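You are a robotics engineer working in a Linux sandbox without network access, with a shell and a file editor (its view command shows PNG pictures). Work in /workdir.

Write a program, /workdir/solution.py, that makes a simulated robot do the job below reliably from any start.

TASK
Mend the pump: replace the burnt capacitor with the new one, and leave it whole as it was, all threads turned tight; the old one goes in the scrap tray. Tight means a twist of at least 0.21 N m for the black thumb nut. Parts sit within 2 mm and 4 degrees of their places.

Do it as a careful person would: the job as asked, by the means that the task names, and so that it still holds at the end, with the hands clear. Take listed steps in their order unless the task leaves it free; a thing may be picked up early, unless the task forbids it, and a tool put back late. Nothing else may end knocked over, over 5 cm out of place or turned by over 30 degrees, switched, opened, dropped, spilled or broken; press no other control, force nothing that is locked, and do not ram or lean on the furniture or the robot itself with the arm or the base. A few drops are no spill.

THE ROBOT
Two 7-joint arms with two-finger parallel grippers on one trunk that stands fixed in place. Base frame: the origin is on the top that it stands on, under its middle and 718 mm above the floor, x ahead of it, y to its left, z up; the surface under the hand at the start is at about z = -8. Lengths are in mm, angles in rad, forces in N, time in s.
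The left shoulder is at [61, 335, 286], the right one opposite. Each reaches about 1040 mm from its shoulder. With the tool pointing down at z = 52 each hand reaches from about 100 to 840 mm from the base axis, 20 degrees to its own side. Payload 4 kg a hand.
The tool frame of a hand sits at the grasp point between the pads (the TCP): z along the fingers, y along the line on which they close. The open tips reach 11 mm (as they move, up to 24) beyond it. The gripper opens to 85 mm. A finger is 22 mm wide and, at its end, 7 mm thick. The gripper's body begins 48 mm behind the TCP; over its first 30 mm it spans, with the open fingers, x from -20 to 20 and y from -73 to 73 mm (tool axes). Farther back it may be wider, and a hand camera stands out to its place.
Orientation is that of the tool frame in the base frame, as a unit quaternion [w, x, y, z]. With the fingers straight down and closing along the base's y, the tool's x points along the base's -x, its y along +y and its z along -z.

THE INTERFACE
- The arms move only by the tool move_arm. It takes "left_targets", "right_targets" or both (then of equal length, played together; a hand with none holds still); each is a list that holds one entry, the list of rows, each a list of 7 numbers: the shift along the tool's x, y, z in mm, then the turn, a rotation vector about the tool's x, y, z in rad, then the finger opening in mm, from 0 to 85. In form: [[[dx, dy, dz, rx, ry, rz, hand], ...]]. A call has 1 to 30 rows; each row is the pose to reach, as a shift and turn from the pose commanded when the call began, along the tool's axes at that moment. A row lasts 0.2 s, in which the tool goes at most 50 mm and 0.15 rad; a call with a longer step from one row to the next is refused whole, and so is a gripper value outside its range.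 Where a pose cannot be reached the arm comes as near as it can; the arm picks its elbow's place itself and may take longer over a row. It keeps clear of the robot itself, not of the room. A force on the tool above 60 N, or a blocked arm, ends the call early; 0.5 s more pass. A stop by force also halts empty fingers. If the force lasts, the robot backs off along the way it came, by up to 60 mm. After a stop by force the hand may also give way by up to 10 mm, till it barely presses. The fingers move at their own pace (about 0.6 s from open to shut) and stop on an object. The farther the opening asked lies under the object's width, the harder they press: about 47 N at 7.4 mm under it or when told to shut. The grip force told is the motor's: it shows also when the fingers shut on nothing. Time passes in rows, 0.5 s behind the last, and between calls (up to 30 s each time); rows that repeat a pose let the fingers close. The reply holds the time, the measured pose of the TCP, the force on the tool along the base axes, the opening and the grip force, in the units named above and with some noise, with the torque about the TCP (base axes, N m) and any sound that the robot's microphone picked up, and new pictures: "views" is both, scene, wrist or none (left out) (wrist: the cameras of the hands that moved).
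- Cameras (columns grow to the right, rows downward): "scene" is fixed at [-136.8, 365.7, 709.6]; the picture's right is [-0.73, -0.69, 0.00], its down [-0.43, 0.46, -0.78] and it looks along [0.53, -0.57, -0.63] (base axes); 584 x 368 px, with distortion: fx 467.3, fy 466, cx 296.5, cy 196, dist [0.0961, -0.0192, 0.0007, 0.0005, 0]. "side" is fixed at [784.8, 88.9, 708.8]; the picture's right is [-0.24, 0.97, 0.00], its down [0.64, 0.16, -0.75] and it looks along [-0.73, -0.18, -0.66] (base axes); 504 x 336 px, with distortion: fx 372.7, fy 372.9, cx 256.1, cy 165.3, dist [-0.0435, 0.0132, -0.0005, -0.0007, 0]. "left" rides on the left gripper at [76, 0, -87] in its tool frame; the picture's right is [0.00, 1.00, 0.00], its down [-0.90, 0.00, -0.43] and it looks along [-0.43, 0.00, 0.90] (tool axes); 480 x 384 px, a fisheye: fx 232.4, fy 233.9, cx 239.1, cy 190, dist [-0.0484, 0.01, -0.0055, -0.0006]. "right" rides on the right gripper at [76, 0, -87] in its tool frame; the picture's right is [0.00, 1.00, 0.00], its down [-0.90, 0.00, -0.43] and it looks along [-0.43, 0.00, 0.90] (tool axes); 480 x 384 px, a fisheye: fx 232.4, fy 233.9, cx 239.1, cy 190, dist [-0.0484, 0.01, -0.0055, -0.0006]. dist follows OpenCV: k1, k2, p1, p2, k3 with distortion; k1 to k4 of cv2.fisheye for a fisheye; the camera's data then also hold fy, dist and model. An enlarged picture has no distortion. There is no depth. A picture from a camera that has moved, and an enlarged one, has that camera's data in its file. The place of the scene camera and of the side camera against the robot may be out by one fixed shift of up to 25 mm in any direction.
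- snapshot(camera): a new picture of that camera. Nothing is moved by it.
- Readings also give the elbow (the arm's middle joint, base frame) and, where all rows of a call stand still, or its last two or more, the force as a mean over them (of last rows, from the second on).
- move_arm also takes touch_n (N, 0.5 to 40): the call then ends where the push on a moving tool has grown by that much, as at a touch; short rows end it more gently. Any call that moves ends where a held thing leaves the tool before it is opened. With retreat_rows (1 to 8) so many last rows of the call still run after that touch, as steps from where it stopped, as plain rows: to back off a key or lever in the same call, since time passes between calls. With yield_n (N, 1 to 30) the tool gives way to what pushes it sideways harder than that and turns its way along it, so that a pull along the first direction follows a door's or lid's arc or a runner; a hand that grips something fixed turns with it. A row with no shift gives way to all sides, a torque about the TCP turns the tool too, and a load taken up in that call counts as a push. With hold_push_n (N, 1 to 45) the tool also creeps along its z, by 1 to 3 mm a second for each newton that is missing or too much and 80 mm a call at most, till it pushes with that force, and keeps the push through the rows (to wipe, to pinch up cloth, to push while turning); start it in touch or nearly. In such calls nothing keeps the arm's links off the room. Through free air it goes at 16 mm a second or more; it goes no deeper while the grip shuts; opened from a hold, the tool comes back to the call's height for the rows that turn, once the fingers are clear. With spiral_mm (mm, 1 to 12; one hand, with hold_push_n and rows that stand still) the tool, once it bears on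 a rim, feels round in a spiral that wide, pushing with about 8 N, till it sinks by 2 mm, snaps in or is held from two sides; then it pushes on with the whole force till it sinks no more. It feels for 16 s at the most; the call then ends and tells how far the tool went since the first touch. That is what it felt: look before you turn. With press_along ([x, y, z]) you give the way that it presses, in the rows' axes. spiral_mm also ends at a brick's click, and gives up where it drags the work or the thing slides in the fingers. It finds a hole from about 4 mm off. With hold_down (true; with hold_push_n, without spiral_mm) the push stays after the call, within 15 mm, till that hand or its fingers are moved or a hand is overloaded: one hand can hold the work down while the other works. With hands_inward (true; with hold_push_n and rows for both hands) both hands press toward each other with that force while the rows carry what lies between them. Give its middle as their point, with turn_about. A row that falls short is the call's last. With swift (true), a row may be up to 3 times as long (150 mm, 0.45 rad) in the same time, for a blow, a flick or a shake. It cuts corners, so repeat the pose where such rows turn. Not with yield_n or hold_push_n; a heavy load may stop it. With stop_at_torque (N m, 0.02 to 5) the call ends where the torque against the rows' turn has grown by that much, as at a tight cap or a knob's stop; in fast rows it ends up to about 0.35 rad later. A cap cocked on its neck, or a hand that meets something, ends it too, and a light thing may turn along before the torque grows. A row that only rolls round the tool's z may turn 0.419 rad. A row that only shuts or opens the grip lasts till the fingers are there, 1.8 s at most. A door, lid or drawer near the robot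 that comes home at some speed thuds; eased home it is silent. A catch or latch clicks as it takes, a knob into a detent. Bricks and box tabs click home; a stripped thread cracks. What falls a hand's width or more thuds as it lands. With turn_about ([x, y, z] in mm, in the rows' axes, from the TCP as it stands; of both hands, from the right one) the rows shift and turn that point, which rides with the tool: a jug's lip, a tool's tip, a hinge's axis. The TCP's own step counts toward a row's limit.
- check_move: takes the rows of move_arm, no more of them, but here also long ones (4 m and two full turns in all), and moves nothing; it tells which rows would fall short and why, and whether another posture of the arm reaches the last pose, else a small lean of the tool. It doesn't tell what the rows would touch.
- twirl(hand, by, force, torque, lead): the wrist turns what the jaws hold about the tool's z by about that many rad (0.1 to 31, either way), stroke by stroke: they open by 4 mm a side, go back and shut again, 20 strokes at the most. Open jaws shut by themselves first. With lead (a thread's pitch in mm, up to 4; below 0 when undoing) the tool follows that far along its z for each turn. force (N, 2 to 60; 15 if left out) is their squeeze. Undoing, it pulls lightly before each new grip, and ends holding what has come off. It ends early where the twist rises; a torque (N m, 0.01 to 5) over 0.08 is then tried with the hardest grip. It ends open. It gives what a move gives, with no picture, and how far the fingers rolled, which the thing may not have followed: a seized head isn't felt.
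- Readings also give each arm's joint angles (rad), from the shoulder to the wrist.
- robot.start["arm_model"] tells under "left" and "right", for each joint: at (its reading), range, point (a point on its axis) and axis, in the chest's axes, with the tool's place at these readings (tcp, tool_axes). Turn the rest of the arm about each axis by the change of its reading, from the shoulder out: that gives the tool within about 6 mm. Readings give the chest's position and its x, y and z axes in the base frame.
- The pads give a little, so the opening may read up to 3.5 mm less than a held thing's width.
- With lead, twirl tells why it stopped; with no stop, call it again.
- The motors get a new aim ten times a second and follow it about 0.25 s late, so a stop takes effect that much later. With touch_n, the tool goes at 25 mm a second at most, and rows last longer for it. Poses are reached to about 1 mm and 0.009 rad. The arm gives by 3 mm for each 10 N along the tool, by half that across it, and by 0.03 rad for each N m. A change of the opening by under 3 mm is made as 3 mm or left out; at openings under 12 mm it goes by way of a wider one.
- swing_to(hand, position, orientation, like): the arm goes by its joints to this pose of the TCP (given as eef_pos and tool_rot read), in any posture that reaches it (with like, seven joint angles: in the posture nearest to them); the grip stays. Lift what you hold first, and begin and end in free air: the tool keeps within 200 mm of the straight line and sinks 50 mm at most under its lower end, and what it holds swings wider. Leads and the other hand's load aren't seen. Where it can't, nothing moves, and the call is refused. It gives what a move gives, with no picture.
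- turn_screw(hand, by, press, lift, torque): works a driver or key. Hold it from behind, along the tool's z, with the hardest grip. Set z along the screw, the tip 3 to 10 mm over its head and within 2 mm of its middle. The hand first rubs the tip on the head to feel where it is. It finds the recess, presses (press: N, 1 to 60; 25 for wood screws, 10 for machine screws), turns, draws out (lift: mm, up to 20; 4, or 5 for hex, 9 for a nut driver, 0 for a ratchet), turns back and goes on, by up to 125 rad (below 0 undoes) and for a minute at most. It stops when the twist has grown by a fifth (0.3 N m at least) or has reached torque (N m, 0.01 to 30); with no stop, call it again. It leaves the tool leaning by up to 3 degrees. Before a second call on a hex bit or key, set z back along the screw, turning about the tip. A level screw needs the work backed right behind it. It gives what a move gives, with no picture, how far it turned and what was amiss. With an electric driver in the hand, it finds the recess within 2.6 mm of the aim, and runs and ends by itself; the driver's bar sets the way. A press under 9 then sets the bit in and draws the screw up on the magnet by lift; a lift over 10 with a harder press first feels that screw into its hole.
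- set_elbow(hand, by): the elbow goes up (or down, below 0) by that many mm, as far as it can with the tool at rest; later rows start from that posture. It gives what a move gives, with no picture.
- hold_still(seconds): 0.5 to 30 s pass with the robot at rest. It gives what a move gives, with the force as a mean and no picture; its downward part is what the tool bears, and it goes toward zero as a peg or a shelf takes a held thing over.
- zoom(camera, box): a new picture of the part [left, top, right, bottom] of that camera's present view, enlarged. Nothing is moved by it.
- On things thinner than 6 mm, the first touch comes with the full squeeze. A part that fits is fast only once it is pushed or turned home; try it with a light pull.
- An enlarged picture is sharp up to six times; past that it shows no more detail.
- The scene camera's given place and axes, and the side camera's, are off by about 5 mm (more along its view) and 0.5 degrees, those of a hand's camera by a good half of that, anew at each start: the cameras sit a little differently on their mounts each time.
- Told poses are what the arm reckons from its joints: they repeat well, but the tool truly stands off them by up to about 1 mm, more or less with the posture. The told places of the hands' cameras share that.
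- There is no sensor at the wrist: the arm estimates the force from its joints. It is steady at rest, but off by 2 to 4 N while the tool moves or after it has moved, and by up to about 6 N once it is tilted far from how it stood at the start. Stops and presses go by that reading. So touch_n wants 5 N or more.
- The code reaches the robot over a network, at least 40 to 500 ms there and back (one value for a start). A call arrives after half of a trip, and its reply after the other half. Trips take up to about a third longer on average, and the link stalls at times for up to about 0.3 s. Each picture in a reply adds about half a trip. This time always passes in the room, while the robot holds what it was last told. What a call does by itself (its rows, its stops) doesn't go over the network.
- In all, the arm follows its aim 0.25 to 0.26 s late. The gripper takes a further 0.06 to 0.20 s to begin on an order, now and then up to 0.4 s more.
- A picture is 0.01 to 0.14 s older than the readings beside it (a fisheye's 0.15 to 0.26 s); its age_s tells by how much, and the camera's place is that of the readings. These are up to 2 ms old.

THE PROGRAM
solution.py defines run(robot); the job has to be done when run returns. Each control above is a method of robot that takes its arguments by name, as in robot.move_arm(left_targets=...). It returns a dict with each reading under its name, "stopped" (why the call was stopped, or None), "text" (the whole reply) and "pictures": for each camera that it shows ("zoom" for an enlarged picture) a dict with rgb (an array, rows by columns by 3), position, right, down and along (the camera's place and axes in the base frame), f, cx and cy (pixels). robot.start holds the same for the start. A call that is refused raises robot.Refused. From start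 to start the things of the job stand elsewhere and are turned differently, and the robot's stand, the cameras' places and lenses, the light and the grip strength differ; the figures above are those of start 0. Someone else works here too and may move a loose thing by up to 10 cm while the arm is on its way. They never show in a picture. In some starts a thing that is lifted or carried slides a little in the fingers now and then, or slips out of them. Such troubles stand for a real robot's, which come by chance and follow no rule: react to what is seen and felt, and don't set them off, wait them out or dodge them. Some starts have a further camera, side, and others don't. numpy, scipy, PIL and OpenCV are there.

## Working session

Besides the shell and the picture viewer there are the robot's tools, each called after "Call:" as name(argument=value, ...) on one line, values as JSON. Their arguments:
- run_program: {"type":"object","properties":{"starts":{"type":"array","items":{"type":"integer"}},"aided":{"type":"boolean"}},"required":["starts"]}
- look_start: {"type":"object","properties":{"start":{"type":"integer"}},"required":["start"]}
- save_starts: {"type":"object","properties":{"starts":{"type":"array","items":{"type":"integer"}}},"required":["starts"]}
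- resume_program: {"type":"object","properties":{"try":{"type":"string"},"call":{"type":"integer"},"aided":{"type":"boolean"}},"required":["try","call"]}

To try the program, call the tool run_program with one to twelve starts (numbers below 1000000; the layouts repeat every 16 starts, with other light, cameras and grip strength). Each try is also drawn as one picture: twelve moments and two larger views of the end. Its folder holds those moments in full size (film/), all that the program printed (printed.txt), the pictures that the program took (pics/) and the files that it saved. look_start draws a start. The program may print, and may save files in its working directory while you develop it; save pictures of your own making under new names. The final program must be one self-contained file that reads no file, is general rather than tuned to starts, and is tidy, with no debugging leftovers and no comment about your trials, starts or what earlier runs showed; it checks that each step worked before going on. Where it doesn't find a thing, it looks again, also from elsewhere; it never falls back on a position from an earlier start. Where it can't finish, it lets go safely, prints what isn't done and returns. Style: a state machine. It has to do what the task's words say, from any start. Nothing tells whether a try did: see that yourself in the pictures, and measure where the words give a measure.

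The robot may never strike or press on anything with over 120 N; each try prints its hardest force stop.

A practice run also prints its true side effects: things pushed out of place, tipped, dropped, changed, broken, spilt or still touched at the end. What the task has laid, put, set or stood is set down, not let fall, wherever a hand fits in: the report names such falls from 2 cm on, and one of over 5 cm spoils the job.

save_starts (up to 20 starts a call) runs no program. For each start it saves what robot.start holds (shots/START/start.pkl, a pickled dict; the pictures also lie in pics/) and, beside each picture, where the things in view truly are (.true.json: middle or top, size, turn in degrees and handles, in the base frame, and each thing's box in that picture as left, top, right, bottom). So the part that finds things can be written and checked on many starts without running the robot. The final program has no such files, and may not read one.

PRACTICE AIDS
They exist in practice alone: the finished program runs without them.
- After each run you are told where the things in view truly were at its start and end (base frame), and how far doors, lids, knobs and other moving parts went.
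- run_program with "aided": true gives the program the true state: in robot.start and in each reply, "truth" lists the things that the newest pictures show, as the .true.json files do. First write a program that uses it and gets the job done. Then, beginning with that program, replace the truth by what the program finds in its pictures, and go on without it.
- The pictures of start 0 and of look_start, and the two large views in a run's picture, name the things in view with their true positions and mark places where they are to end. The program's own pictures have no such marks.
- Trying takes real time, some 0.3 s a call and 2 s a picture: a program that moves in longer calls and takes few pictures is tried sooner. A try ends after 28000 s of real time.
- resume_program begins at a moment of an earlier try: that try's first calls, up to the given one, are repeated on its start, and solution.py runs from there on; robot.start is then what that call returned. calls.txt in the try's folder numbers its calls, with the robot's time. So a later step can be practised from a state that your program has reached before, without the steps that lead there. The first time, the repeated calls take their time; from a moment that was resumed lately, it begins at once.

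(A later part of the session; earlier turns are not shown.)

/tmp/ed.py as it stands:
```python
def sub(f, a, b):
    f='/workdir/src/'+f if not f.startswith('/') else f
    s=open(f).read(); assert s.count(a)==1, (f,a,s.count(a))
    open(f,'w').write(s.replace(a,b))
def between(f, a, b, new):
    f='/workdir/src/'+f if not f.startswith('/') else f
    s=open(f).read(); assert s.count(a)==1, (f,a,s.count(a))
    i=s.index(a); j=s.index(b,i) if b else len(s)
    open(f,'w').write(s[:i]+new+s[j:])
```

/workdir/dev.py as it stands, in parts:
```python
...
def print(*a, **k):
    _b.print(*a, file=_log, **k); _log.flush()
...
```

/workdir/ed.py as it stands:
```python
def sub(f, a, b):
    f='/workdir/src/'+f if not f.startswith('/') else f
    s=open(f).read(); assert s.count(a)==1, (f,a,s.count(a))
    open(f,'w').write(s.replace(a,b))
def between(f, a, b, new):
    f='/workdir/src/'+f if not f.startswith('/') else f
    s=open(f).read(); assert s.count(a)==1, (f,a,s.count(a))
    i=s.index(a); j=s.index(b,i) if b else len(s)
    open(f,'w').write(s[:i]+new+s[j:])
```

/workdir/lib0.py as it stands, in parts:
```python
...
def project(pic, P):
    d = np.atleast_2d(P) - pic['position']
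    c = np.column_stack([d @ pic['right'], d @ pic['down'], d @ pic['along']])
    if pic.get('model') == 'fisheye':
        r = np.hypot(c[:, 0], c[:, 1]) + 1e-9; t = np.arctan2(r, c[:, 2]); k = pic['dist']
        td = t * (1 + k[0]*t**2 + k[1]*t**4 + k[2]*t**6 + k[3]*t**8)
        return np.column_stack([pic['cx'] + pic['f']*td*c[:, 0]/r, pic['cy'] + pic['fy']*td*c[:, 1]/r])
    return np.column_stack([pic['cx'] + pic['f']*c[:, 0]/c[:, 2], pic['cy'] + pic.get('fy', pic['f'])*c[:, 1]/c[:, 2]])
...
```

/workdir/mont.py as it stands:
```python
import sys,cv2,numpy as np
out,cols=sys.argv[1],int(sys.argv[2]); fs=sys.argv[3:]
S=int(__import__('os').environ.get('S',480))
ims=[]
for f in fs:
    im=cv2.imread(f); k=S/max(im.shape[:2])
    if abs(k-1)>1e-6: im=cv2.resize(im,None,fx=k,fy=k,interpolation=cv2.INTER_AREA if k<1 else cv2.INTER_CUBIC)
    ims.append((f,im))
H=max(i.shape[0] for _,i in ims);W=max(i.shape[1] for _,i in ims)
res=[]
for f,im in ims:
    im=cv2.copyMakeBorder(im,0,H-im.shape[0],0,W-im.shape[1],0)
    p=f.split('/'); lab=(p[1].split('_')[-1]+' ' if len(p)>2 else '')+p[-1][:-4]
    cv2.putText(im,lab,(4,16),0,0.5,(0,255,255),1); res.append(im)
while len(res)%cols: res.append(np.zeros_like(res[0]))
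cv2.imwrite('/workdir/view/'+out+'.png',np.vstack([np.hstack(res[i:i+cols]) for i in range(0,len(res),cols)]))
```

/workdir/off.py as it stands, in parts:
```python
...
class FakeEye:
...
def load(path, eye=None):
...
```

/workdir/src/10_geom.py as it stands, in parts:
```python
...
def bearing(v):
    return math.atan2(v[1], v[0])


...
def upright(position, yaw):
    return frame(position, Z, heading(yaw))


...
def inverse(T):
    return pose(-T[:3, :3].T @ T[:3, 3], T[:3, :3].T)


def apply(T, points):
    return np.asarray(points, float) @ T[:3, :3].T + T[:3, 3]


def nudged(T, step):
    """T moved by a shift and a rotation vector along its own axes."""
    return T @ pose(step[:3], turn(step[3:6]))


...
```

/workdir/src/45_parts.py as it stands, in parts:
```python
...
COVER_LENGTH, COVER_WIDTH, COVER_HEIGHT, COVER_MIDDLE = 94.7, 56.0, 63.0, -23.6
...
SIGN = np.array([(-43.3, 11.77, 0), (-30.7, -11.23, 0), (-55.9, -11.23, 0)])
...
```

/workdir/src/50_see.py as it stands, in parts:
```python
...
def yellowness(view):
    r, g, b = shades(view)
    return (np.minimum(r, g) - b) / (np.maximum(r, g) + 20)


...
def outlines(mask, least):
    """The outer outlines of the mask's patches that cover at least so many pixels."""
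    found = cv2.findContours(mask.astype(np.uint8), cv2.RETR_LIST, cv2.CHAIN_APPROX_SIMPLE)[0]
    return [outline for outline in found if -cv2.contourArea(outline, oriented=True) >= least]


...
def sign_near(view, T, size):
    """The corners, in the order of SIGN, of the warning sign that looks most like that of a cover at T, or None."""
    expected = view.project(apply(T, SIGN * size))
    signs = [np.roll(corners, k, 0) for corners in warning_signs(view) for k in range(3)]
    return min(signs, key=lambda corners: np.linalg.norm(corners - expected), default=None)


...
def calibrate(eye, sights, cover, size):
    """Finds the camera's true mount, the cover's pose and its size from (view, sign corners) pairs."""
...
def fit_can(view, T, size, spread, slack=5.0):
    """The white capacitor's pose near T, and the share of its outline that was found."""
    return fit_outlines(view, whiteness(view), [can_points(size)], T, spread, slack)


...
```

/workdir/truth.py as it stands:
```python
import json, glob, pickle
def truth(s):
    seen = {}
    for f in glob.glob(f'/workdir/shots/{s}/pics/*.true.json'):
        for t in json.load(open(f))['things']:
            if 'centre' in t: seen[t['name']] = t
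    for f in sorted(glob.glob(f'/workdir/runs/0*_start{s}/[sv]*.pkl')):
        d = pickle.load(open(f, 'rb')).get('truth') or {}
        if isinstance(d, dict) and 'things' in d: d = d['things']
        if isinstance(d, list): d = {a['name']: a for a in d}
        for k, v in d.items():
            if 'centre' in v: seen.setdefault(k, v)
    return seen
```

View /workdir/view/a.png

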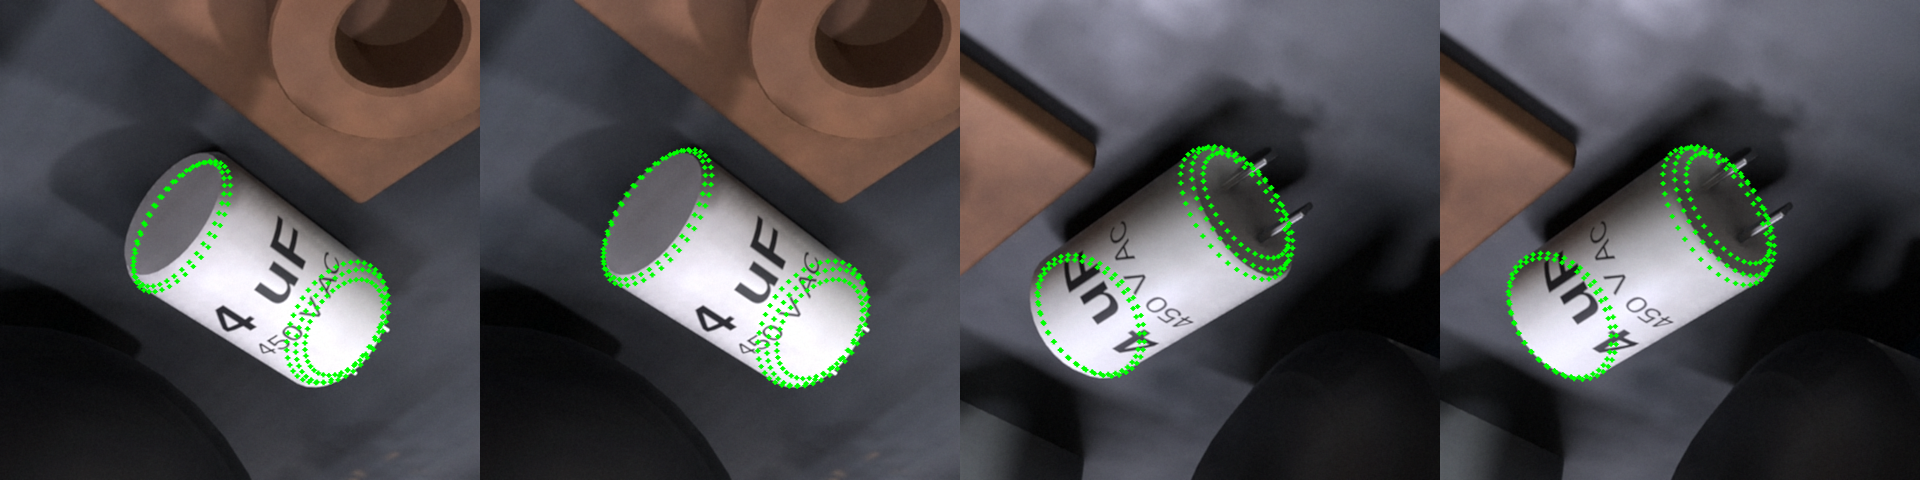

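```bash
cd /workdir && cat > t/size.py <<'E'
import sys; sys.path.insert(0,'/workdir')
from off import *
from truth import truth
for run in sorted(glob.glob(f'runs/{sys.argv[1]}_*')):
    fs=sorted(glob.glob(run+'/v*_measure_*.png'))
    if not fs: continue
    v=load(fs[-1]); t=v.truth; p=t['blue water pump']; c=t['grey terminal cover']
    out=[]
    for hand in 'lr':
        eye=FakeEye(); vs=[load(f,eye) for f in fs if f[-5]==hand]
        T=v.places['pump']
        sights=[(x,sign_near(x,T,v.size)) for x in vs]; sights=[s for s in sights if s[1] is not None]
        if len(sights)<2: continue
        cover,size,miss=calibrate(eye,sights,T,1.0)
        out.append(f"{hand} n={len(sights)} size {size:.3f} z {cover[2,3]:.1f} tab {cover[2,3]-183*size:.1f} miss {miss:.2f} corr {eye.correction[:3]}")
    print(run[-2:],'true size %.3f'%(p['size'][0]/222.6),p['size'],c['size'],t['new capacitor']['size'],'foot',p['foot_top_z'],'covertop',c['foot_top_z'][1],'|',' | '.join(out))
E
OMP_NUM_THREADS=1 python3 t/size.py 013
```

```text
16 true size 0.948 [211.0, 103.0, 182.0] [90.0, 53.0, 60.0] [28.0, 28.0, 56.0] foot [-8.0, 175.0] covertop 166.0 | l n=8 size 0.944 z 166.2 tab -6.6 miss 0.85 corr [-1.63 -0.13  5.37] | r n=8 size 0.973 z 166.2 tab -12.0 miss 0.73 corr [-0.08  5.47 -3.35]
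17 true size 0.943 [210.0, 102.0, 181.0] [89.0, 53.0, 59.0] [28.0, 28.0, 56.0] foot [-5.0, 176.0] covertop 168.0 | l n=8 size 0.941 z 168.0 tab -4.2 miss 0.26 corr [ 2.42 -3.59 -4.29] | r n=8 size 0.954 z 168.0 tab -6.6 miss 0.53 corr [-3.36  0.31 -3.81]
18 true size 0.966 [215.0, 105.0, 186.0] [91.0, 54.0, 61.0] [29.0, 29.0, 57.0] foot [-3.0, 183.0] covertop 174.0 | l n=8 size 0.963 z 175.8 tab -0.4 miss 0.38 corr [ 0.93 -3.17 -1.35] | r n=6 size 0.968 z 174.7 tab -2.4 miss 0.28 corr [ 0.91  3.58 -1.2 ]
19 true size 0.997 [222.0, 108.0, 192.0] [94.0, 56.0, 63.0] [30.0, 30.0, 59.0] foot [-6.0, 185.0] covertop 177.0 | l n=8 size 0.999 z 177.0 tab -5.8 miss 0.41 corr [ 0.9  -2.72  1.69] | r n=8 size 1.006 z 176.8 tab -7.3 miss 0.31 corr [-0.5   0.8  -4.05]
20 true size 1.092 [243.0, 118.0, 210.0] [103.0, 61.0, 69.0] [32.0, 32.0, 65.0] foot [-10.0, 200.0] covertop 191.0 | l n=8 size 1.088 z 190.6 tab -8.5 miss 0.62 corr [ 3.31 -1.85  2.33] | r n=7 size 1.101 z 190.5 tab -11.0 miss 0.66 corr [-3.96  4.19 -2.5 ]
21 true size 0.993 [221.0, 107.0, 190.0] [94.0, 56.0, 62.0] [29.0, 29.0, 59.0] foot [-9.0, 181.0] covertop 173.0 | l n=8 size 0.984 z 171.7 tab -8.5 miss 0.93 corr [0.61 0.34 4.73] | r n=8 size 0.980 z 173.4 tab -5.9 miss 0.64 corr [-0.41  2.25 -3.  ]
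22 true size 1.029 [229.0, 111.0, 197.0] [97.0, 58.0, 65.0] [30.0, 30.0, 61.0] foot [-7.0, 190.0] covertop 181.0 | l n=8 size 1.016 z 181.0 tab -4.8 miss 0.37 corr [ 2.81  0.29 -2.06] | r n=8 size 1.029 z 181.0 tab -7.3 miss 0.29 corr [0.67 4.4  0.61]
23 true size 1.002 [223.0, 108.0, 192.0] [95.0, 56.0, 63.0] [30.0, 30.0, 59.0] foot [-6.0, 186.0] covertop 177.0 | l n=8 size 0.994 z 176.7 tab -5.2 miss 0.76 corr [0.85 1.35 0.65] | r n=8 size 0.990 z 178.2 tab -2.9 miss 0.50 corr [ 0.81  1.5  -1.42]
25 true size 0.966 [215.0, 105.0, 186.0] [91.0, 54.0, 61.0] [29.0, 29.0, 57.0] foot [-5.0, 181.0] covertop 172.0 | l n=8 size 0.968 z 172.6 tab -4.6 miss 0.27 corr [ 0.19 -1.95 -0.47] | r n=8 size 0.962 z 172.0 tab -4.1 miss 0.34 corr [-0.72  1.56 -1.17]
26 true size 0.966 [215.0, 105.0, 185.0] [91.0, 54.0, 61.0] [29.0, 29.0, 57.0] foot [-1.0, 184.0] covertop 176.0 | l n=8 size 0.959 z 176.8 tab 1.3 miss 0.39 corr [ 1.85  1.4  -0.04] | r n=8 size 0.967 z 175.7 tab -1.4 miss 0.29 corr [-2.72  1.09 -1.27]
27 true size 0.993 [221.0, 107.0, 191.0] [94.0, 56.0, 63.0] [29.0, 29.0, 59.0] foot [-2.0, 189.0] covertop 180.0 | l n=8 size 0.986 z 181.9 tab 1.6 miss 0.35 corr [-0.74  1.3   0.42] | r n=8 size 0.997 z 181.1 tab -1.4 miss 0.44 corr [-1.19  1.34 -1.81]
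```

```bash
cd /workdir && S=480 python3 mont.py a 4 runs/013_start16/v058*.png runs/013_start16/v036*.png runs/013_start24/v0[3-4]*measure*.png 2>/dev/null; ls runs/013_start24/*.png | head -30; S=480 python3 mont.py a 4 runs/013_start16/v058*.png runs/013_start16/v036*.png $(ls runs/013_start24/*_z?.png | head -1) runs/013_start25/v272*.png
```

```text
runs/013_start24/film.png
runs/013_start24/v003_survey_fr.png
runs/013_start24/v006_survey_fr.png
runs/013_start24/v008_survey_fr.png
runs/013_start24/v010_survey_fr.png
runs/013_start24/v012_survey_fl.png
runs/013_start24/v015_survey_fl.png
runs/013_start24/v017_survey_fl.png
runs/013_start24/v019_survey_fl.png
runs/013_start24/v022_survey_zl.png
runs/013_start24/v026_survey_zr.png
runs/013_start24/v030_survey_zl.png
runs/013_start24/v035_survey_fr.png
runs/013_start24/v038_survey_fr.png
runs/013_start24/v040_survey_fr.png
runs/013_start24/v043_survey_fr.png
runs/013_start24/v046_survey_fl.png
runs/013_start24/v049_survey_fl.png
runs/013_start24/v051_survey_fl.png
runs/013_start24/v053_survey_fl.png
runs/013_start24/v057_survey_zl.png
runs/013_start24/v062_survey_zr.png
runs/013_start24/v067_survey_zl.png
runs/013_start24/v073_survey_fr.png
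runs/013_start24/v077_survey_fr.png
runs/013_start24/v079_survey_fr.png
runs/013_start24/v082_survey_fr.png
runs/013_start24/v087_survey_fl.png
runs/013_start24/v090_survey_fl.png
runs/013_start24/v092_survey_fl.png
```

View /workdir/view/a.png

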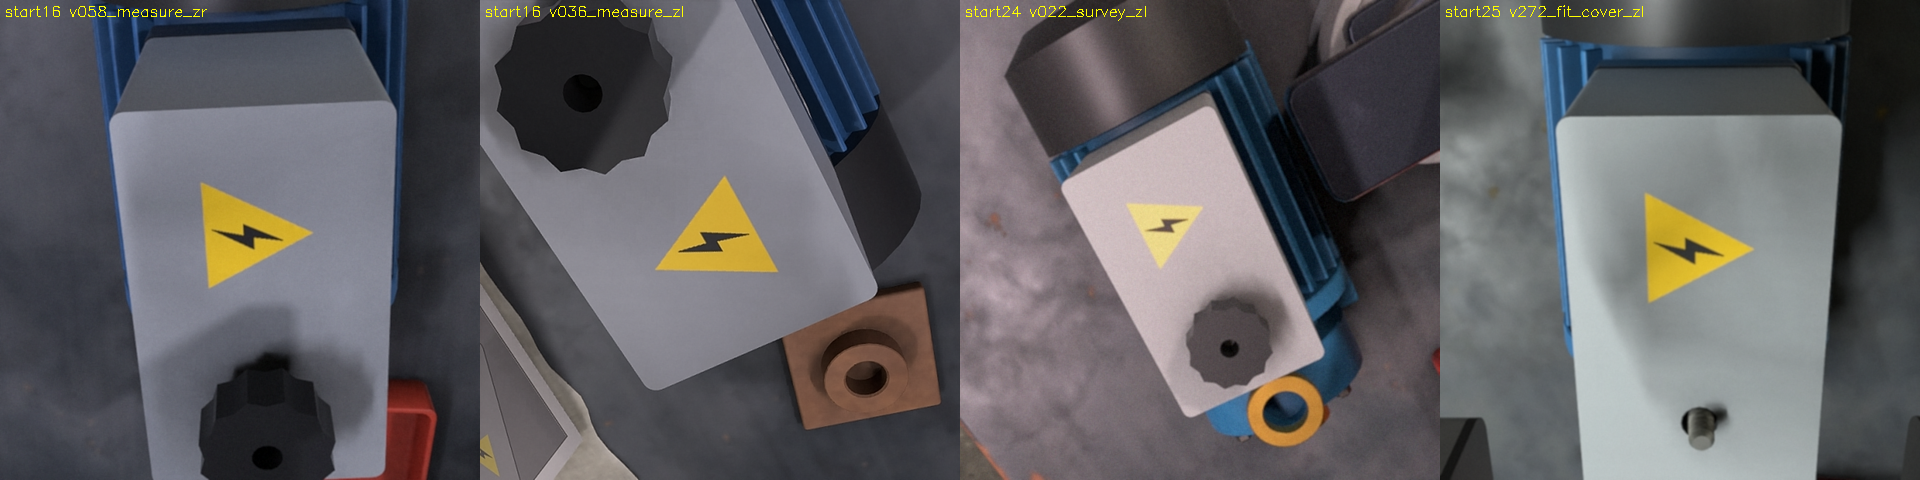

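```bash
cd /workdir && cat > t/size2.py <<'E'
import sys; sys.path.insert(0,'/workdir')
from off import *
import copy
def proj(v,pts,corr,k,mode):
    main=v.tool@v.mount
    rel=inverse(main)@v.told
    cam=nudged(main,corr) if mode!='old' else None
    if mode=='old': C=nudged(v.told,corr); p=apply(inverse(C),pts)
    else:
        p=apply(inverse(cam),pts)
        if mode=='B':
            off=np.hypot(p[:,0],p[:,1]); a=np.arctan2(off,p[:,2])*k
            p=np.c_[p[:,:2]/off[:,None]*np.sin(a)[:,None],np.cos(a)]
        p=apply(inverse(rel),p)
    return v.centre+v.focal*(k if mode=='A' else 1)*p[:,:2]/p[:,2:]
for run in sorted(glob.glob(f'runs/{sys.argv[1]}_*')):
    fs=sorted(glob.glob(run+'/v*_measure_*.png'))
    if not fs: continue
    v=load(fs[-1]); t=v.truth; p=t['blue water pump']; c=t['grey terminal cover']; ts=p['size'][0]/222.6
    for hand in 'lr':
        vs=[load(f) for f in fs if f[-5]==hand]
        T=v.places['pump']
        sights=[(x,sign_near(x,T,v.size)) for x in vs]; sights=[s for s in sights if s[1] is not None]
        if run[-2:]=='16' and hand=='l': print(vs[0].centre,vs[0].focal,inverse(vs[0].tool@vs[0].mount)@vs[0].told, vs[0].rgb.shape)
        out=[]
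        for mode in ('old','A','B'):
            sc=np.array([3,3,3,.005,.005,.005])
            def m(x):
                sign=apply(upright(x[:3],x[3]),SIGN*x[4])
                return np.concatenate([(proj(w,sign,x[5:11]*sc,1+0.02*x[11],mode)-cs).ravel() for w,cs in sights]+[x[5:],[(x[4]-1)/.05]])
            x=least_squares(m,np.r_[T[:3,3],bearing(T[:3,0]),1,np.zeros(7)],loss='soft_l1').x
            out.append(f"{mode} ds {100*(x[4]/ts-1):+.1f}% dz {x[2]-c['foot_top_z'][1]:+.1f} f {2*x[11]:+.1f}% miss {np.median(np.abs(m(x))):.2f}")
        print(run[-2:],hand,' | '.join(out))
E
OMP_NUM_THREADS=1 python3 t/size2.py 013
```

```text
[234.2 466.6] [1357.9 1357.9] [[ 1.   -0.   -0.    0.16]
 [ 0.    1.    0.    0.23]
 [ 0.   -0.    1.    0.07]
 [ 0.    0.    0.    1.  ]] (480, 480, 3)
16 l old ds -0.4% dz +0.2 f +0.0% miss 0.73 | A ds -0.8% dz +0.2 f +1.5% miss 0.78 | B ds -3.6% dz -108.9 f +102.2% miss 50.02
16 r old ds +2.7% dz +0.2 f +0.0% miss 0.72 | A ds +3.0% dz +0.2 f -0.7% miss 0.71 | B ds -61.1% dz -6.1 f +137.7% miss 34.29
17 l old ds -0.3% dz -0.0 f +0.0% miss 0.26 | A ds -0.1% dz -0.0 f -0.7% miss 0.26 | B ds -69.6% dz +31.8 f +181.4% miss 11.57
17 r old ds +1.1% dz -0.0 f +0.0% miss 0.51 | A ds +1.2% dz -0.0 f -0.6% miss 0.50 | B ds -112.0% dz -11.0 f +230.5% miss 35.50
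18 l old ds -0.3% dz +1.8 f +0.0% miss 0.37 | A ds -0.6% dz +1.8 f +0.5% miss 0.35 | B ds -25.3% dz +56.9 f +31.7% miss 30.14
18 r old ds +0.2% dz +0.7 f +0.0% miss 0.25 | A ds +0.3% dz +0.7 f -0.1% miss 0.23 | B ds -86.2% dz -7.0 f +512.8% miss 32.52
19 l old ds +0.2% dz +0.0 f +0.0% miss 0.38 | A ds +0.1% dz +0.0 f +0.3% miss 0.39 | B ds -42.2% dz -115.5 f +7.8% miss 42.13
19 r old ds +0.8% dz -0.2 f +0.0% miss 0.30 | A ds +0.9% dz -0.2 f -0.3% miss 0.29 | B ds -100.0% dz +5.2 f -78.1% miss 73.57
20 l old ds -0.3% dz -0.4 f +0.0% miss 0.62 | A ds -1.5% dz -0.4 f +2.3% miss 0.60 | B ds -96.8% dz -6.3 f +2025.7% miss 19.03
20 r old ds +0.9% dz -0.5 f +0.0% miss 0.66 | A ds +1.4% dz -0.5 f -1.1% miss 0.65 | B ds -80.3% dz -94.6 f -63.1% miss 47.80
21 l old ds -0.9% dz -1.3 f +0.0% miss 0.92 | A ds -1.3% dz -1.3 f +1.7% miss 0.95 | B ds -123.8% dz -29.6 f +190.9% miss 30.88
21 r old ds -1.3% dz +0.4 f +0.0% miss 0.63 | A ds -0.7% dz +0.4 f -1.6% miss 0.58 | B ds -0.1% dz -10.8 f +68.5% miss 13.76
22 l old ds -1.3% dz +0.0 f +0.0% miss 0.37 | A ds -1.2% dz +0.0 f -0.4% miss 0.38 | B ds -21.1% dz +57.8 f +1.8% miss 27.66
22 r old ds -0.0% dz -0.0 f +0.0% miss 0.29 | A ds +0.2% dz -0.0 f -0.4% miss 0.29 | B ds -152.8% dz -37.4 f +132.1% miss 50.62
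23 l old ds -0.8% dz -0.3 f +0.0% miss 0.73 | A ds -0.8% dz -0.3 f -0.1% miss 0.75 | B ds +105.1% dz -89.3 f -48.5% miss 37.66
23 r old ds -1.2% dz +1.2 f +0.0% miss 0.49 | A ds -2.2% dz +1.2 f +1.9% miss 0.54 | B ds -98.4% dz +0.3 f +124.5% miss 27.02
25 l old ds +0.3% dz +0.6 f +0.0% miss 0.26 | A ds -0.0% dz +0.6 f +0.7% miss 0.28 | B ds -100.0% dz +60.8 f -82.0% miss 45.62
25 r old ds -0.4% dz +0.0 f +0.0% miss 0.33 | A ds -0.3% dz +0.0 f -0.3% miss 0.30 | B ds -85.4% dz +15.2 f -60.3% miss 38.60
26 l old ds -0.7% dz +0.8 f +0.0% miss 0.39 | A ds -0.9% dz +0.8 f +0.4% miss 0.40 | B ds -88.4% dz +54.6 f -64.7% miss 37.67
26 r old ds +0.2% dz -0.3 f +0.0% miss 0.28 | A ds +0.1% dz -0.3 f +0.1% miss 0.27 | B ds -158.3% dz +8.9 f +2.2% miss 88.15
27 l old ds -0.7% dz +1.9 f +0.0% miss 0.35 | A ds -0.6% dz +1.9 f -0.4% miss 0.34 | B ds -44.1% dz -29.7 f +178.8% miss 33.97
27 r old ds +0.5% dz +1.1 f +0.0% miss 0.42 | A ds +0.7% dz +1.1 f -0.8% miss 0.39 | B ds -94.6% dz +2.2 f -23.2% miss 44.87
```

```bash
cd /workdir && cat > t/size2.py <<'E'
import sys; sys.path.insert(0,'/workdir')
from off import *
import copy
for run in sorted(glob.glob(f'runs/{sys.argv[1]}_*')):
    fs=sorted(glob.glob(run+'/v*_measure_*.png'))
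    if not fs: continue
    v=load(fs[-1]); t=v.truth; p=t['blue water pump']; c=t['grey terminal cover']; ts=p['size'][0]/222.6
    tab=p['centre'][2]-p['size'][2]/2; tab=(tab+2*p['foot_top_z'][0])/3
    for hand in 'lr':
        vs=[load(f) for f in fs if f[-5]==hand]
        T=v.places['pump']
        sights=[(x,sign_near(x,T,v.size)) for x in vs]; sights=[s for s in sights if s[1] is not None]
        out=[]
        for mode in ('W','WT'):
            sc=np.array([3,3,3,.005,.005,.005])
            def rr(x):
                sign=apply(upright(x[:3],x[3]),SIGN*x[4])
                return np.array([w.project(sign,nudged(w.told,x[5:11]*sc))-cs for w,cs in sights])
            def m(x):
                r=rr(x); mean=r.mean(1,keepdims=True)
                return np.r_[((r-mean)/0.3).ravel(),mean.ravel()/1.5,x[5:],(x[4]-1)/.05 if mode=='W' else (x[2]-183*x[4]-tab)/1.0]
            x=least_squares(m,np.r_[T[:3,3],bearing(T[:3,0]),1,np.zeros(6)],loss='soft_l1').x
            r=rr(x); mean=r.mean(1,keepdims=True)
            mid=apply(upright(x[:3],x[3]),COVER_MIDDLE*x[4]*X)[:2]-c['centre'][:2]
            out.append(f"{mode} ds {100*(x[4]/ts-1):+.1f}% dz {x[2]-c['foot_top_z'][1]:+.1f} dxy {mid} shape {np.std(r-mean):.2f} mean {np.std(mean):.2f} corr {(x[5:8]*3)}")
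        print(run[-2:],hand,' | '.join(out))
E
OMP_NUM_THREADS=1 python3 t/size2.py 013
```

```text
16 l W ds -0.2% dz +0.2 dxy [-0.01 -0.37] shape 0.20 mean 1.41 corr [-1.31 -0.25  4.9 ] | WT ds +0.1% dz +0.0 dxy [-0.01 -0.41] shape 0.20 mean 1.44 corr [-1.31 -0.33  4.59]
16 r W ds +0.5% dz -0.1 dxy [ 0.13 -0.27] shape 0.19 mean 1.34 corr [0.42 5.95 1.05] | WT ds +0.3% dz -0.1 dxy [ 0.13 -0.25] shape 0.19 mean 1.36 corr [0.43 5.97 1.24]
17 l W ds -0.7% dz -0.2 dxy [0.32 0.02] shape 0.15 mean 0.43 corr [ 2.66 -3.47 -3.47] | WT ds -0.4% dz -0.3 dxy [ 0.32 -0.04] shape 0.15 mean 0.45 corr [ 2.67 -3.53 -3.93]
17 r W ds +0.1% dz -0.1 dxy [ 0.39 -0.14] shape 0.14 mean 0.88 corr [-2.8   0.67 -1.78] | WT ds +0.0% dz -0.1 dxy [ 0.39 -0.13] shape 0.14 mean 0.88 corr [-2.8   0.67 -1.73]
18 l W ds -0.6% dz +1.8 dxy [-0.76 -0.16] shape 0.13 mean 0.81 corr [ 0.91 -2.65 -0.85] | WT ds -0.0% dz +1.6 dxy [-0.77 -0.25] shape 0.13 mean 0.87 corr [ 0.91 -2.76 -1.68]
18 r W ds +0.2% dz +0.5 dxy [-0.08 -0.27] shape 0.16 mean 0.42 corr [ 0.94  3.53 -0.95] | WT ds +0.3% dz +0.4 dxy [-0.08 -0.29] shape 0.16 mean 0.45 corr [ 0.92  3.49 -1.07]
19 l W ds -0.1% dz +0.1 dxy [ 0.56 -0.2 ] shape 0.12 mean 0.91 corr [ 0.97 -2.58  2.17] | WT ds +0.2% dz +0.0 dxy [ 0.54 -0.26] shape 0.12 mean 0.93 corr [ 0.98 -2.64  1.73]
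19 r W ds +0.6% dz -0.2 dxy [ 0.32 -0.29] shape 0.14 mean 0.76 corr [-0.34  0.68 -3.49] | WT ds +0.4% dz -0.2 dxy [ 0.33 -0.27] shape 0.14 mean 0.77 corr [-0.34  0.7  -3.3 ]
20 l W ds -0.2% dz -0.5 dxy [0.25 0.33] shape 0.17 mean 1.20 corr [ 3.28 -0.79  2.14] | WT ds +0.1% dz -0.6 dxy [0.26 0.39] shape 0.17 mean 1.29 corr [ 3.29 -0.78  1.6 ]
20 r W ds +0.5% dz -0.6 dxy [ 0.77 -0.42] shape 0.20 mean 1.23 corr [-3.5   3.15 -1.54] | WT ds +0.4% dz -0.5 dxy [ 0.78 -0.45] shape 0.20 mean 1.24 corr [-3.5   3.18 -1.53]
21 l W ds -0.9% dz -1.4 dxy [0.53 0.89] shape 0.23 mean 1.87 corr [1.55 0.07 4.85] | WT ds -0.7% dz -1.4 dxy [0.54 0.87] shape 0.23 mean 1.86 corr [1.55 0.05 4.65]
21 r W ds -0.3% dz -0.0 dxy [0.63 0.7 ] shape 0.22 mean 1.18 corr [ 0.01  1.43 -4.47] | WT ds -0.1% dz -0.1 dxy [0.65 0.67] shape 0.22 mean 1.21 corr [ 0.    1.37 -4.8 ]
22 l W ds -0.5% dz +0.0 dxy [0.19 0.33] shape 0.14 mean 1.12 corr [ 2.8  -0.1  -3.51] | WT ds -0.3% dz -0.1 dxy [0.17 0.28] shape 0.14 mean 1.14 corr [ 2.81 -0.15 -3.87]
22 r W ds -0.1% dz -0.1 dxy [0.12 0.18] shape 0.14 mean 0.52 corr [0.72 4.54 0.89] | WT ds -0.1% dz -0.1 dxy [0.12 0.17] shape 0.14 mean 0.52 corr [0.72 4.54 0.85]
23 l W ds -0.6% dz -0.6 dxy [-0.21  0.11] shape 0.20 mean 1.08 corr [1.5  1.08 0.58] | WT ds -0.6% dz -0.6 dxy [-0.21  0.11] shape 0.20 mean 1.08 corr [1.5  1.07 0.52]
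23 r W ds -0.9% dz +1.2 dxy [-0.83  0.82] shape 0.19 mean 1.75 corr [ 1.12  2.18 -2.09] | WT ds -0.2% dz +0.9 dxy [-0.81  0.7 ] shape 0.19 mean 1.73 corr [ 1.11  2.08 -3.06]
25 l W ds -0.2% dz +0.6 dxy [-0.16  0.21] shape 0.18 mean 0.65 corr [ 0.28 -1.65  0.34] | WT ds +0.1% dz +0.5 dxy [-0.17  0.15] shape 0.18 mean 0.66 corr [ 0.28 -1.72 -0.11]
25 r W ds +0.2% dz -0.0 dxy [-0.64  0.69] shape 0.12 mean 0.59 corr [-0.85  1.38 -2.29] | WT ds +0.2% dz -0.0 dxy [-0.64  0.7 ] shape 0.12 mean 0.59 corr [-0.84  1.39 -2.16]
26 l W ds -0.9% dz +0.8 dxy [-0.6   0.45] shape 0.13 mean 0.89 corr [1.68 2.19 0.31] | WT ds -0.3% dz +0.6 dxy [-0.64  0.35] shape 0.13 mean 1.00 corr [ 1.69  2.15 -0.53]
26 r W ds -0.6% dz -0.5 dxy [0.61 0.46] shape 0.12 mean 0.59 corr [-2.81  1.48  0.12] | WT ds -0.3% dz -0.6 dxy [0.59 0.43] shape 0.12 mean 0.61 corr [-2.83  1.42 -0.18]
27 l W ds +0.1% dz +1.9 dxy [ 0.68 -0.95] shape 0.20 mean 1.14 corr [-0.87  0.95 -1.03] | WT ds +0.5% dz +1.6 dxy [ 0.74 -0.96] shape 0.20 mean 1.17 corr [-0.85  0.82 -1.61]
27 r W ds -0.5% dz +1.1 dxy [-0.16 -0.71] shape 0.18 mean 0.64 corr [-1.2   1.75 -0.13] | WT ds -0.0% dz +0.9 dxy [-0.09 -0.7 ] shape 0.18 mean 0.63 corr [-1.23  1.63 -0.77]
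```

```bash
cd /workdir && cat > /tmp/e.py <<'E'
import sys; sys.path.insert(0,'/workdir')
from ed import *
between('50_see.py','def calibrate(','def fit_can(','''def calibrate(eye, sights, cover, size):
    """Finds the camera's true mount, the cover's pose and its size from (view, sign corners) pairs.

    The arm's own errors shift a whole picture, so the sign's shape counts for more than its place."""
    scales = np.array([3, 3, 3, 0.005, 0.005, 0.005])

    def misses(x):
        eye.correction = x[5:] * scales
        sign = apply(upright(x[:3], x[3]), SIGN * x[4])
        off = np.array([view.project(sign) - corners for view, corners in sights])
        common = off.mean(1, keepdims=True)
        return np.r_[(off - common).ravel() / 0.3, common.ravel() / 1.5, x[5:], (x[4] - size) / 0.02]

    x = least_squares(misses, np.r_[cover[:3, 3], bearing(cover[:3, 0]), size, np.zeros(6)], loss="soft_l1").x
    return upright(x[:3], x[3]), x[4], np.median(np.abs(misses(x)))


''')
E
python3 /tmp/e.py; cat > t/s25.py <<'E'
import sys; sys.path.insert(0,'/workdir')
from off import *
v=load(glob.glob('runs/013_start25/v272*.png')[0])
y=yellowness(v)
for th in (0.45,0.33,0.22,0.14):
  for o in outlines(y>th,300):
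    a,c=cv2.minEnclosingTriangle(o.astype(np.float32)); 
    h=cv2.convexHull(o); a2,c2=cv2.minEnclosingTriangle(h.astype(np.float32))
    print(th,cv2.contourArea(o),a,c.ravel(),a2, cv2.approxPolyDP(h,0.06*cv2.arcLength(h,True),True).ravel())
E
python3 t/s25.py; python3 t/plug.py 013_start19 013_start25 013_start21 013_start27
```

```text
0.45 5356.0 5529.453125 [209.26 300.66 311.34 248.66 205.7  194.14] 5529.453125 [207 196 309 249 210 299]
0.33 5732.0 8502.40625 [311.62 249.62 202.97 140.97 208.02 302.52] 8502.40625 [205 196 310 250 209 300]
0.22 6045.5 6231.3671875 [203.49 190.68 207.27 303.95 315.45 248.66] 6231.3671875 [205 194 312 249 208 301]
0.14 6297.0 6504.46875 [206.44 305.11 317.18 248.7  202.83 189.48] 6504.46875 [204 194 313 250 208 302]
013_start19
   v153_hand_over_zr.png [282.85 217.    69.74] yaw 91.1 tilt 89.6 | ([283.0, 222.0, 72.0], 135.0, 78) pump yaw -103.6
   v158_hand_over_zr.png [340.18 112.94 184.95] yaw -91.0 tilt 40.0 | ([339.0, 108.0, 180.0], -77.0, 29) pump yaw -103.6
   v163_hand_over_zl.png [337.78 112.82 185.59] yaw -102.4 tilt 39.7 | ([339.0, 107.0, 181.0], -78.0, 29) pump yaw -103.6
   v172_check_blades_zr.png [340.26 112.49 185.04] yaw -102.0 tilt 39.9 | ([339.0, 107.0, 181.0], -78.0, 29) pump yaw -103.6
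   v178_plug_in_zl.png [115.43 -22.95 258.92] yaw -103.6 tilt 0.3 | ([115.0, -23.0, 253.0], -92.0, 10) pump yaw -103.6
   v180_plug_in_zl.png [133.31  28.81 214.42] yaw -103.6 tilt 0.1 | ([133.0, 28.0, 209.0], -92.0, 11) pump yaw -103.7
   v273_check_blades_zr.png [339.68 111.02 183.95] yaw -91.3 tilt 40.1 | ([340.0, 111.0, 179.0], -77.0, 19) pump yaw -103.7
   pecks [(132.8, 25.5, 190.9), (134.1, 26.7, 190.8), (132.9, 26.7, 190.9), (134.9, 26.2, 190.9), (133.6, 26.9, 191.0), (134.7, 26.0, 190.8), (132.7, 27.2, 190.7), (134.0, 25.6, 190.7), (134.3, 28.5, 190.7), (132.0, 26.2, 190.8), (133.1, 27.8, 190.8), (132.9, 25.2, 190.4), (133.9, 26.4, 190.0), (134.4, 26.9, 189.8), (133.6, 24.3, 189.9), (131.5, 26.5, 189.0), (135.4, 27.0, 189.6), (131.9, 27.3, 189.5)] False
013_start25
   v151_hand_over_zr.png [286.66 163.32  69.81] yaw -24.5 tilt 89.9 | ([289.0, 163.0, 72.0], 77.0, 80) pump yaw -97.5
   v154_hand_over_zr.png [340.19 112.12 184.62] yaw -163.0 tilt 40.0 | ([341.0, 109.0, 182.0], 20.0, 32) pump yaw -97.5
   v159_hand_over_zl.png [338.48 110.02 182.28] yaw -174.4 tilt 40.2 | ([341.0, 109.0, 181.0], 20.0, 32) pump yaw -97.5
   v168_check_blades_zr.png [340.88 108.01 183.62] yaw -174.9 tilt 39.9 | ([341.0, 109.0, 181.0], 20.0, 32) pump yaw -97.5
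   v173_plug_in_zl.png [180.04 -62.2  218.11] yaw -97.7 tilt 0.5 | ([179.0, -61.0, 218.0], 84.0, 7) pump yaw -97.5
   v175_plug_in_zl.png [196.7  -13.33 212.52] yaw -97.4 tilt 0.6 | ([196.0, -13.0, 212.0], 84.0, 7) pump yaw -97.4
   pecks [(196.6, -12.1, 181.2), (196.8, -11.5, 181.2), (195.4, -11.6, 181.2), (196.6, -10.3, 181.1), (196.0, -12.6, 181.1), (197.9, -12.1, 181.0), (196.6, -10.9, 181.3), (197.5, -13.1, 180.9), (195.5, -10.5, 181.1), (195.4, -12.4, 181.1), (198.2, -11.0, 181.0), (196.0, -13.5, 180.9), (194.6, -11.8, 180.9), (197.4, -10.2, 180.8), (197.6, -13.2, 177.6), (196.4, -13.2, 169.8)] True
013_start21
   v164_hand_over_zl.png [316.56  65.85  67.13] yaw -143.2 tilt 90.5 | ([314.0, 64.0, 65.0], 126.0, 90) pump yaw -68.5
   v166_hand_over_zl.png [ 339.44 -212.06  169.17] yaw 104.2 tilt 41.0 | ([340.0, -214.0, 170.0], 107.0, 40) pump yaw -68.5
   v169_hand_over_zr.png [ 340.13 -212.49  169.59] yaw 106.8 tilt 41.4 | ([340.0, -214.0, 170.0], 107.0, 40) pump yaw -68.5
   v176_check_blades_zl.png [ 340.12 -215.12  170.66] yaw 106.3 tilt 39.9 | ([339.0, -214.0, 170.0], 106.0, 40) pump yaw -68.5
   v185_plug_in_zr.png [ 162.35 -129.79  215.37] yaw -68.6 tilt 0.1 | ([162.0, -130.0, 217.0], -69.0, 1) pump yaw -68.5
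   v188_plug_in_zr.png [142.48 -81.73 211.27] yaw -68.2 tilt 0.1 | ([142.0, -82.0, 213.0], -69.0, 1) pump yaw -68.2
   pecks [(141.2, -79.2, 178.2), (141.3, -78.7, 168.7)] True
013_start27
   v159_hand_over_zr.png [302.32  77.99  76.65] yaw 71.0 tilt 89.8 | ([302.0, 77.0, 73.0], -18.0, 90) pump yaw -12.5
   v163_hand_over_zr.png [ 339.44 -184.24  180.5 ] yaw -163.4 tilt 57.3 | ([340.0, -183.0, 178.0], -163.0, 57) pump yaw -12.5
   v168_hand_over_zl.png [ 339.87 -184.99  180.12] yaw -164.0 tilt 56.8 | ([340.0, -183.0, 178.0], -163.0, 57) pump yaw -12.5
   v177_check_blades_zr.png [ 339.52 -184.02  179.85] yaw -163.1 tilt 56.3 | ([340.0, -183.0, 179.0], -163.0, 57) pump yaw -12.5
   v184_plug_in_zl.png [ 213.02 -158.37  226.01] yaw -12.3 tilt 0.1 | ([212.0, -159.0, 226.0], -8.0, 1) pump yaw -12.5
   v186_plug_in_zl.png [ 162.66 -148.1   220.02] yaw -12.5 tilt 0.2 | ([162.0, -149.0, 220.0], -8.0, 1) pump yaw -12.6
   pecks [(165.3, -147.1, 185.4), (167.2, -147.6, 174.1)] True
```

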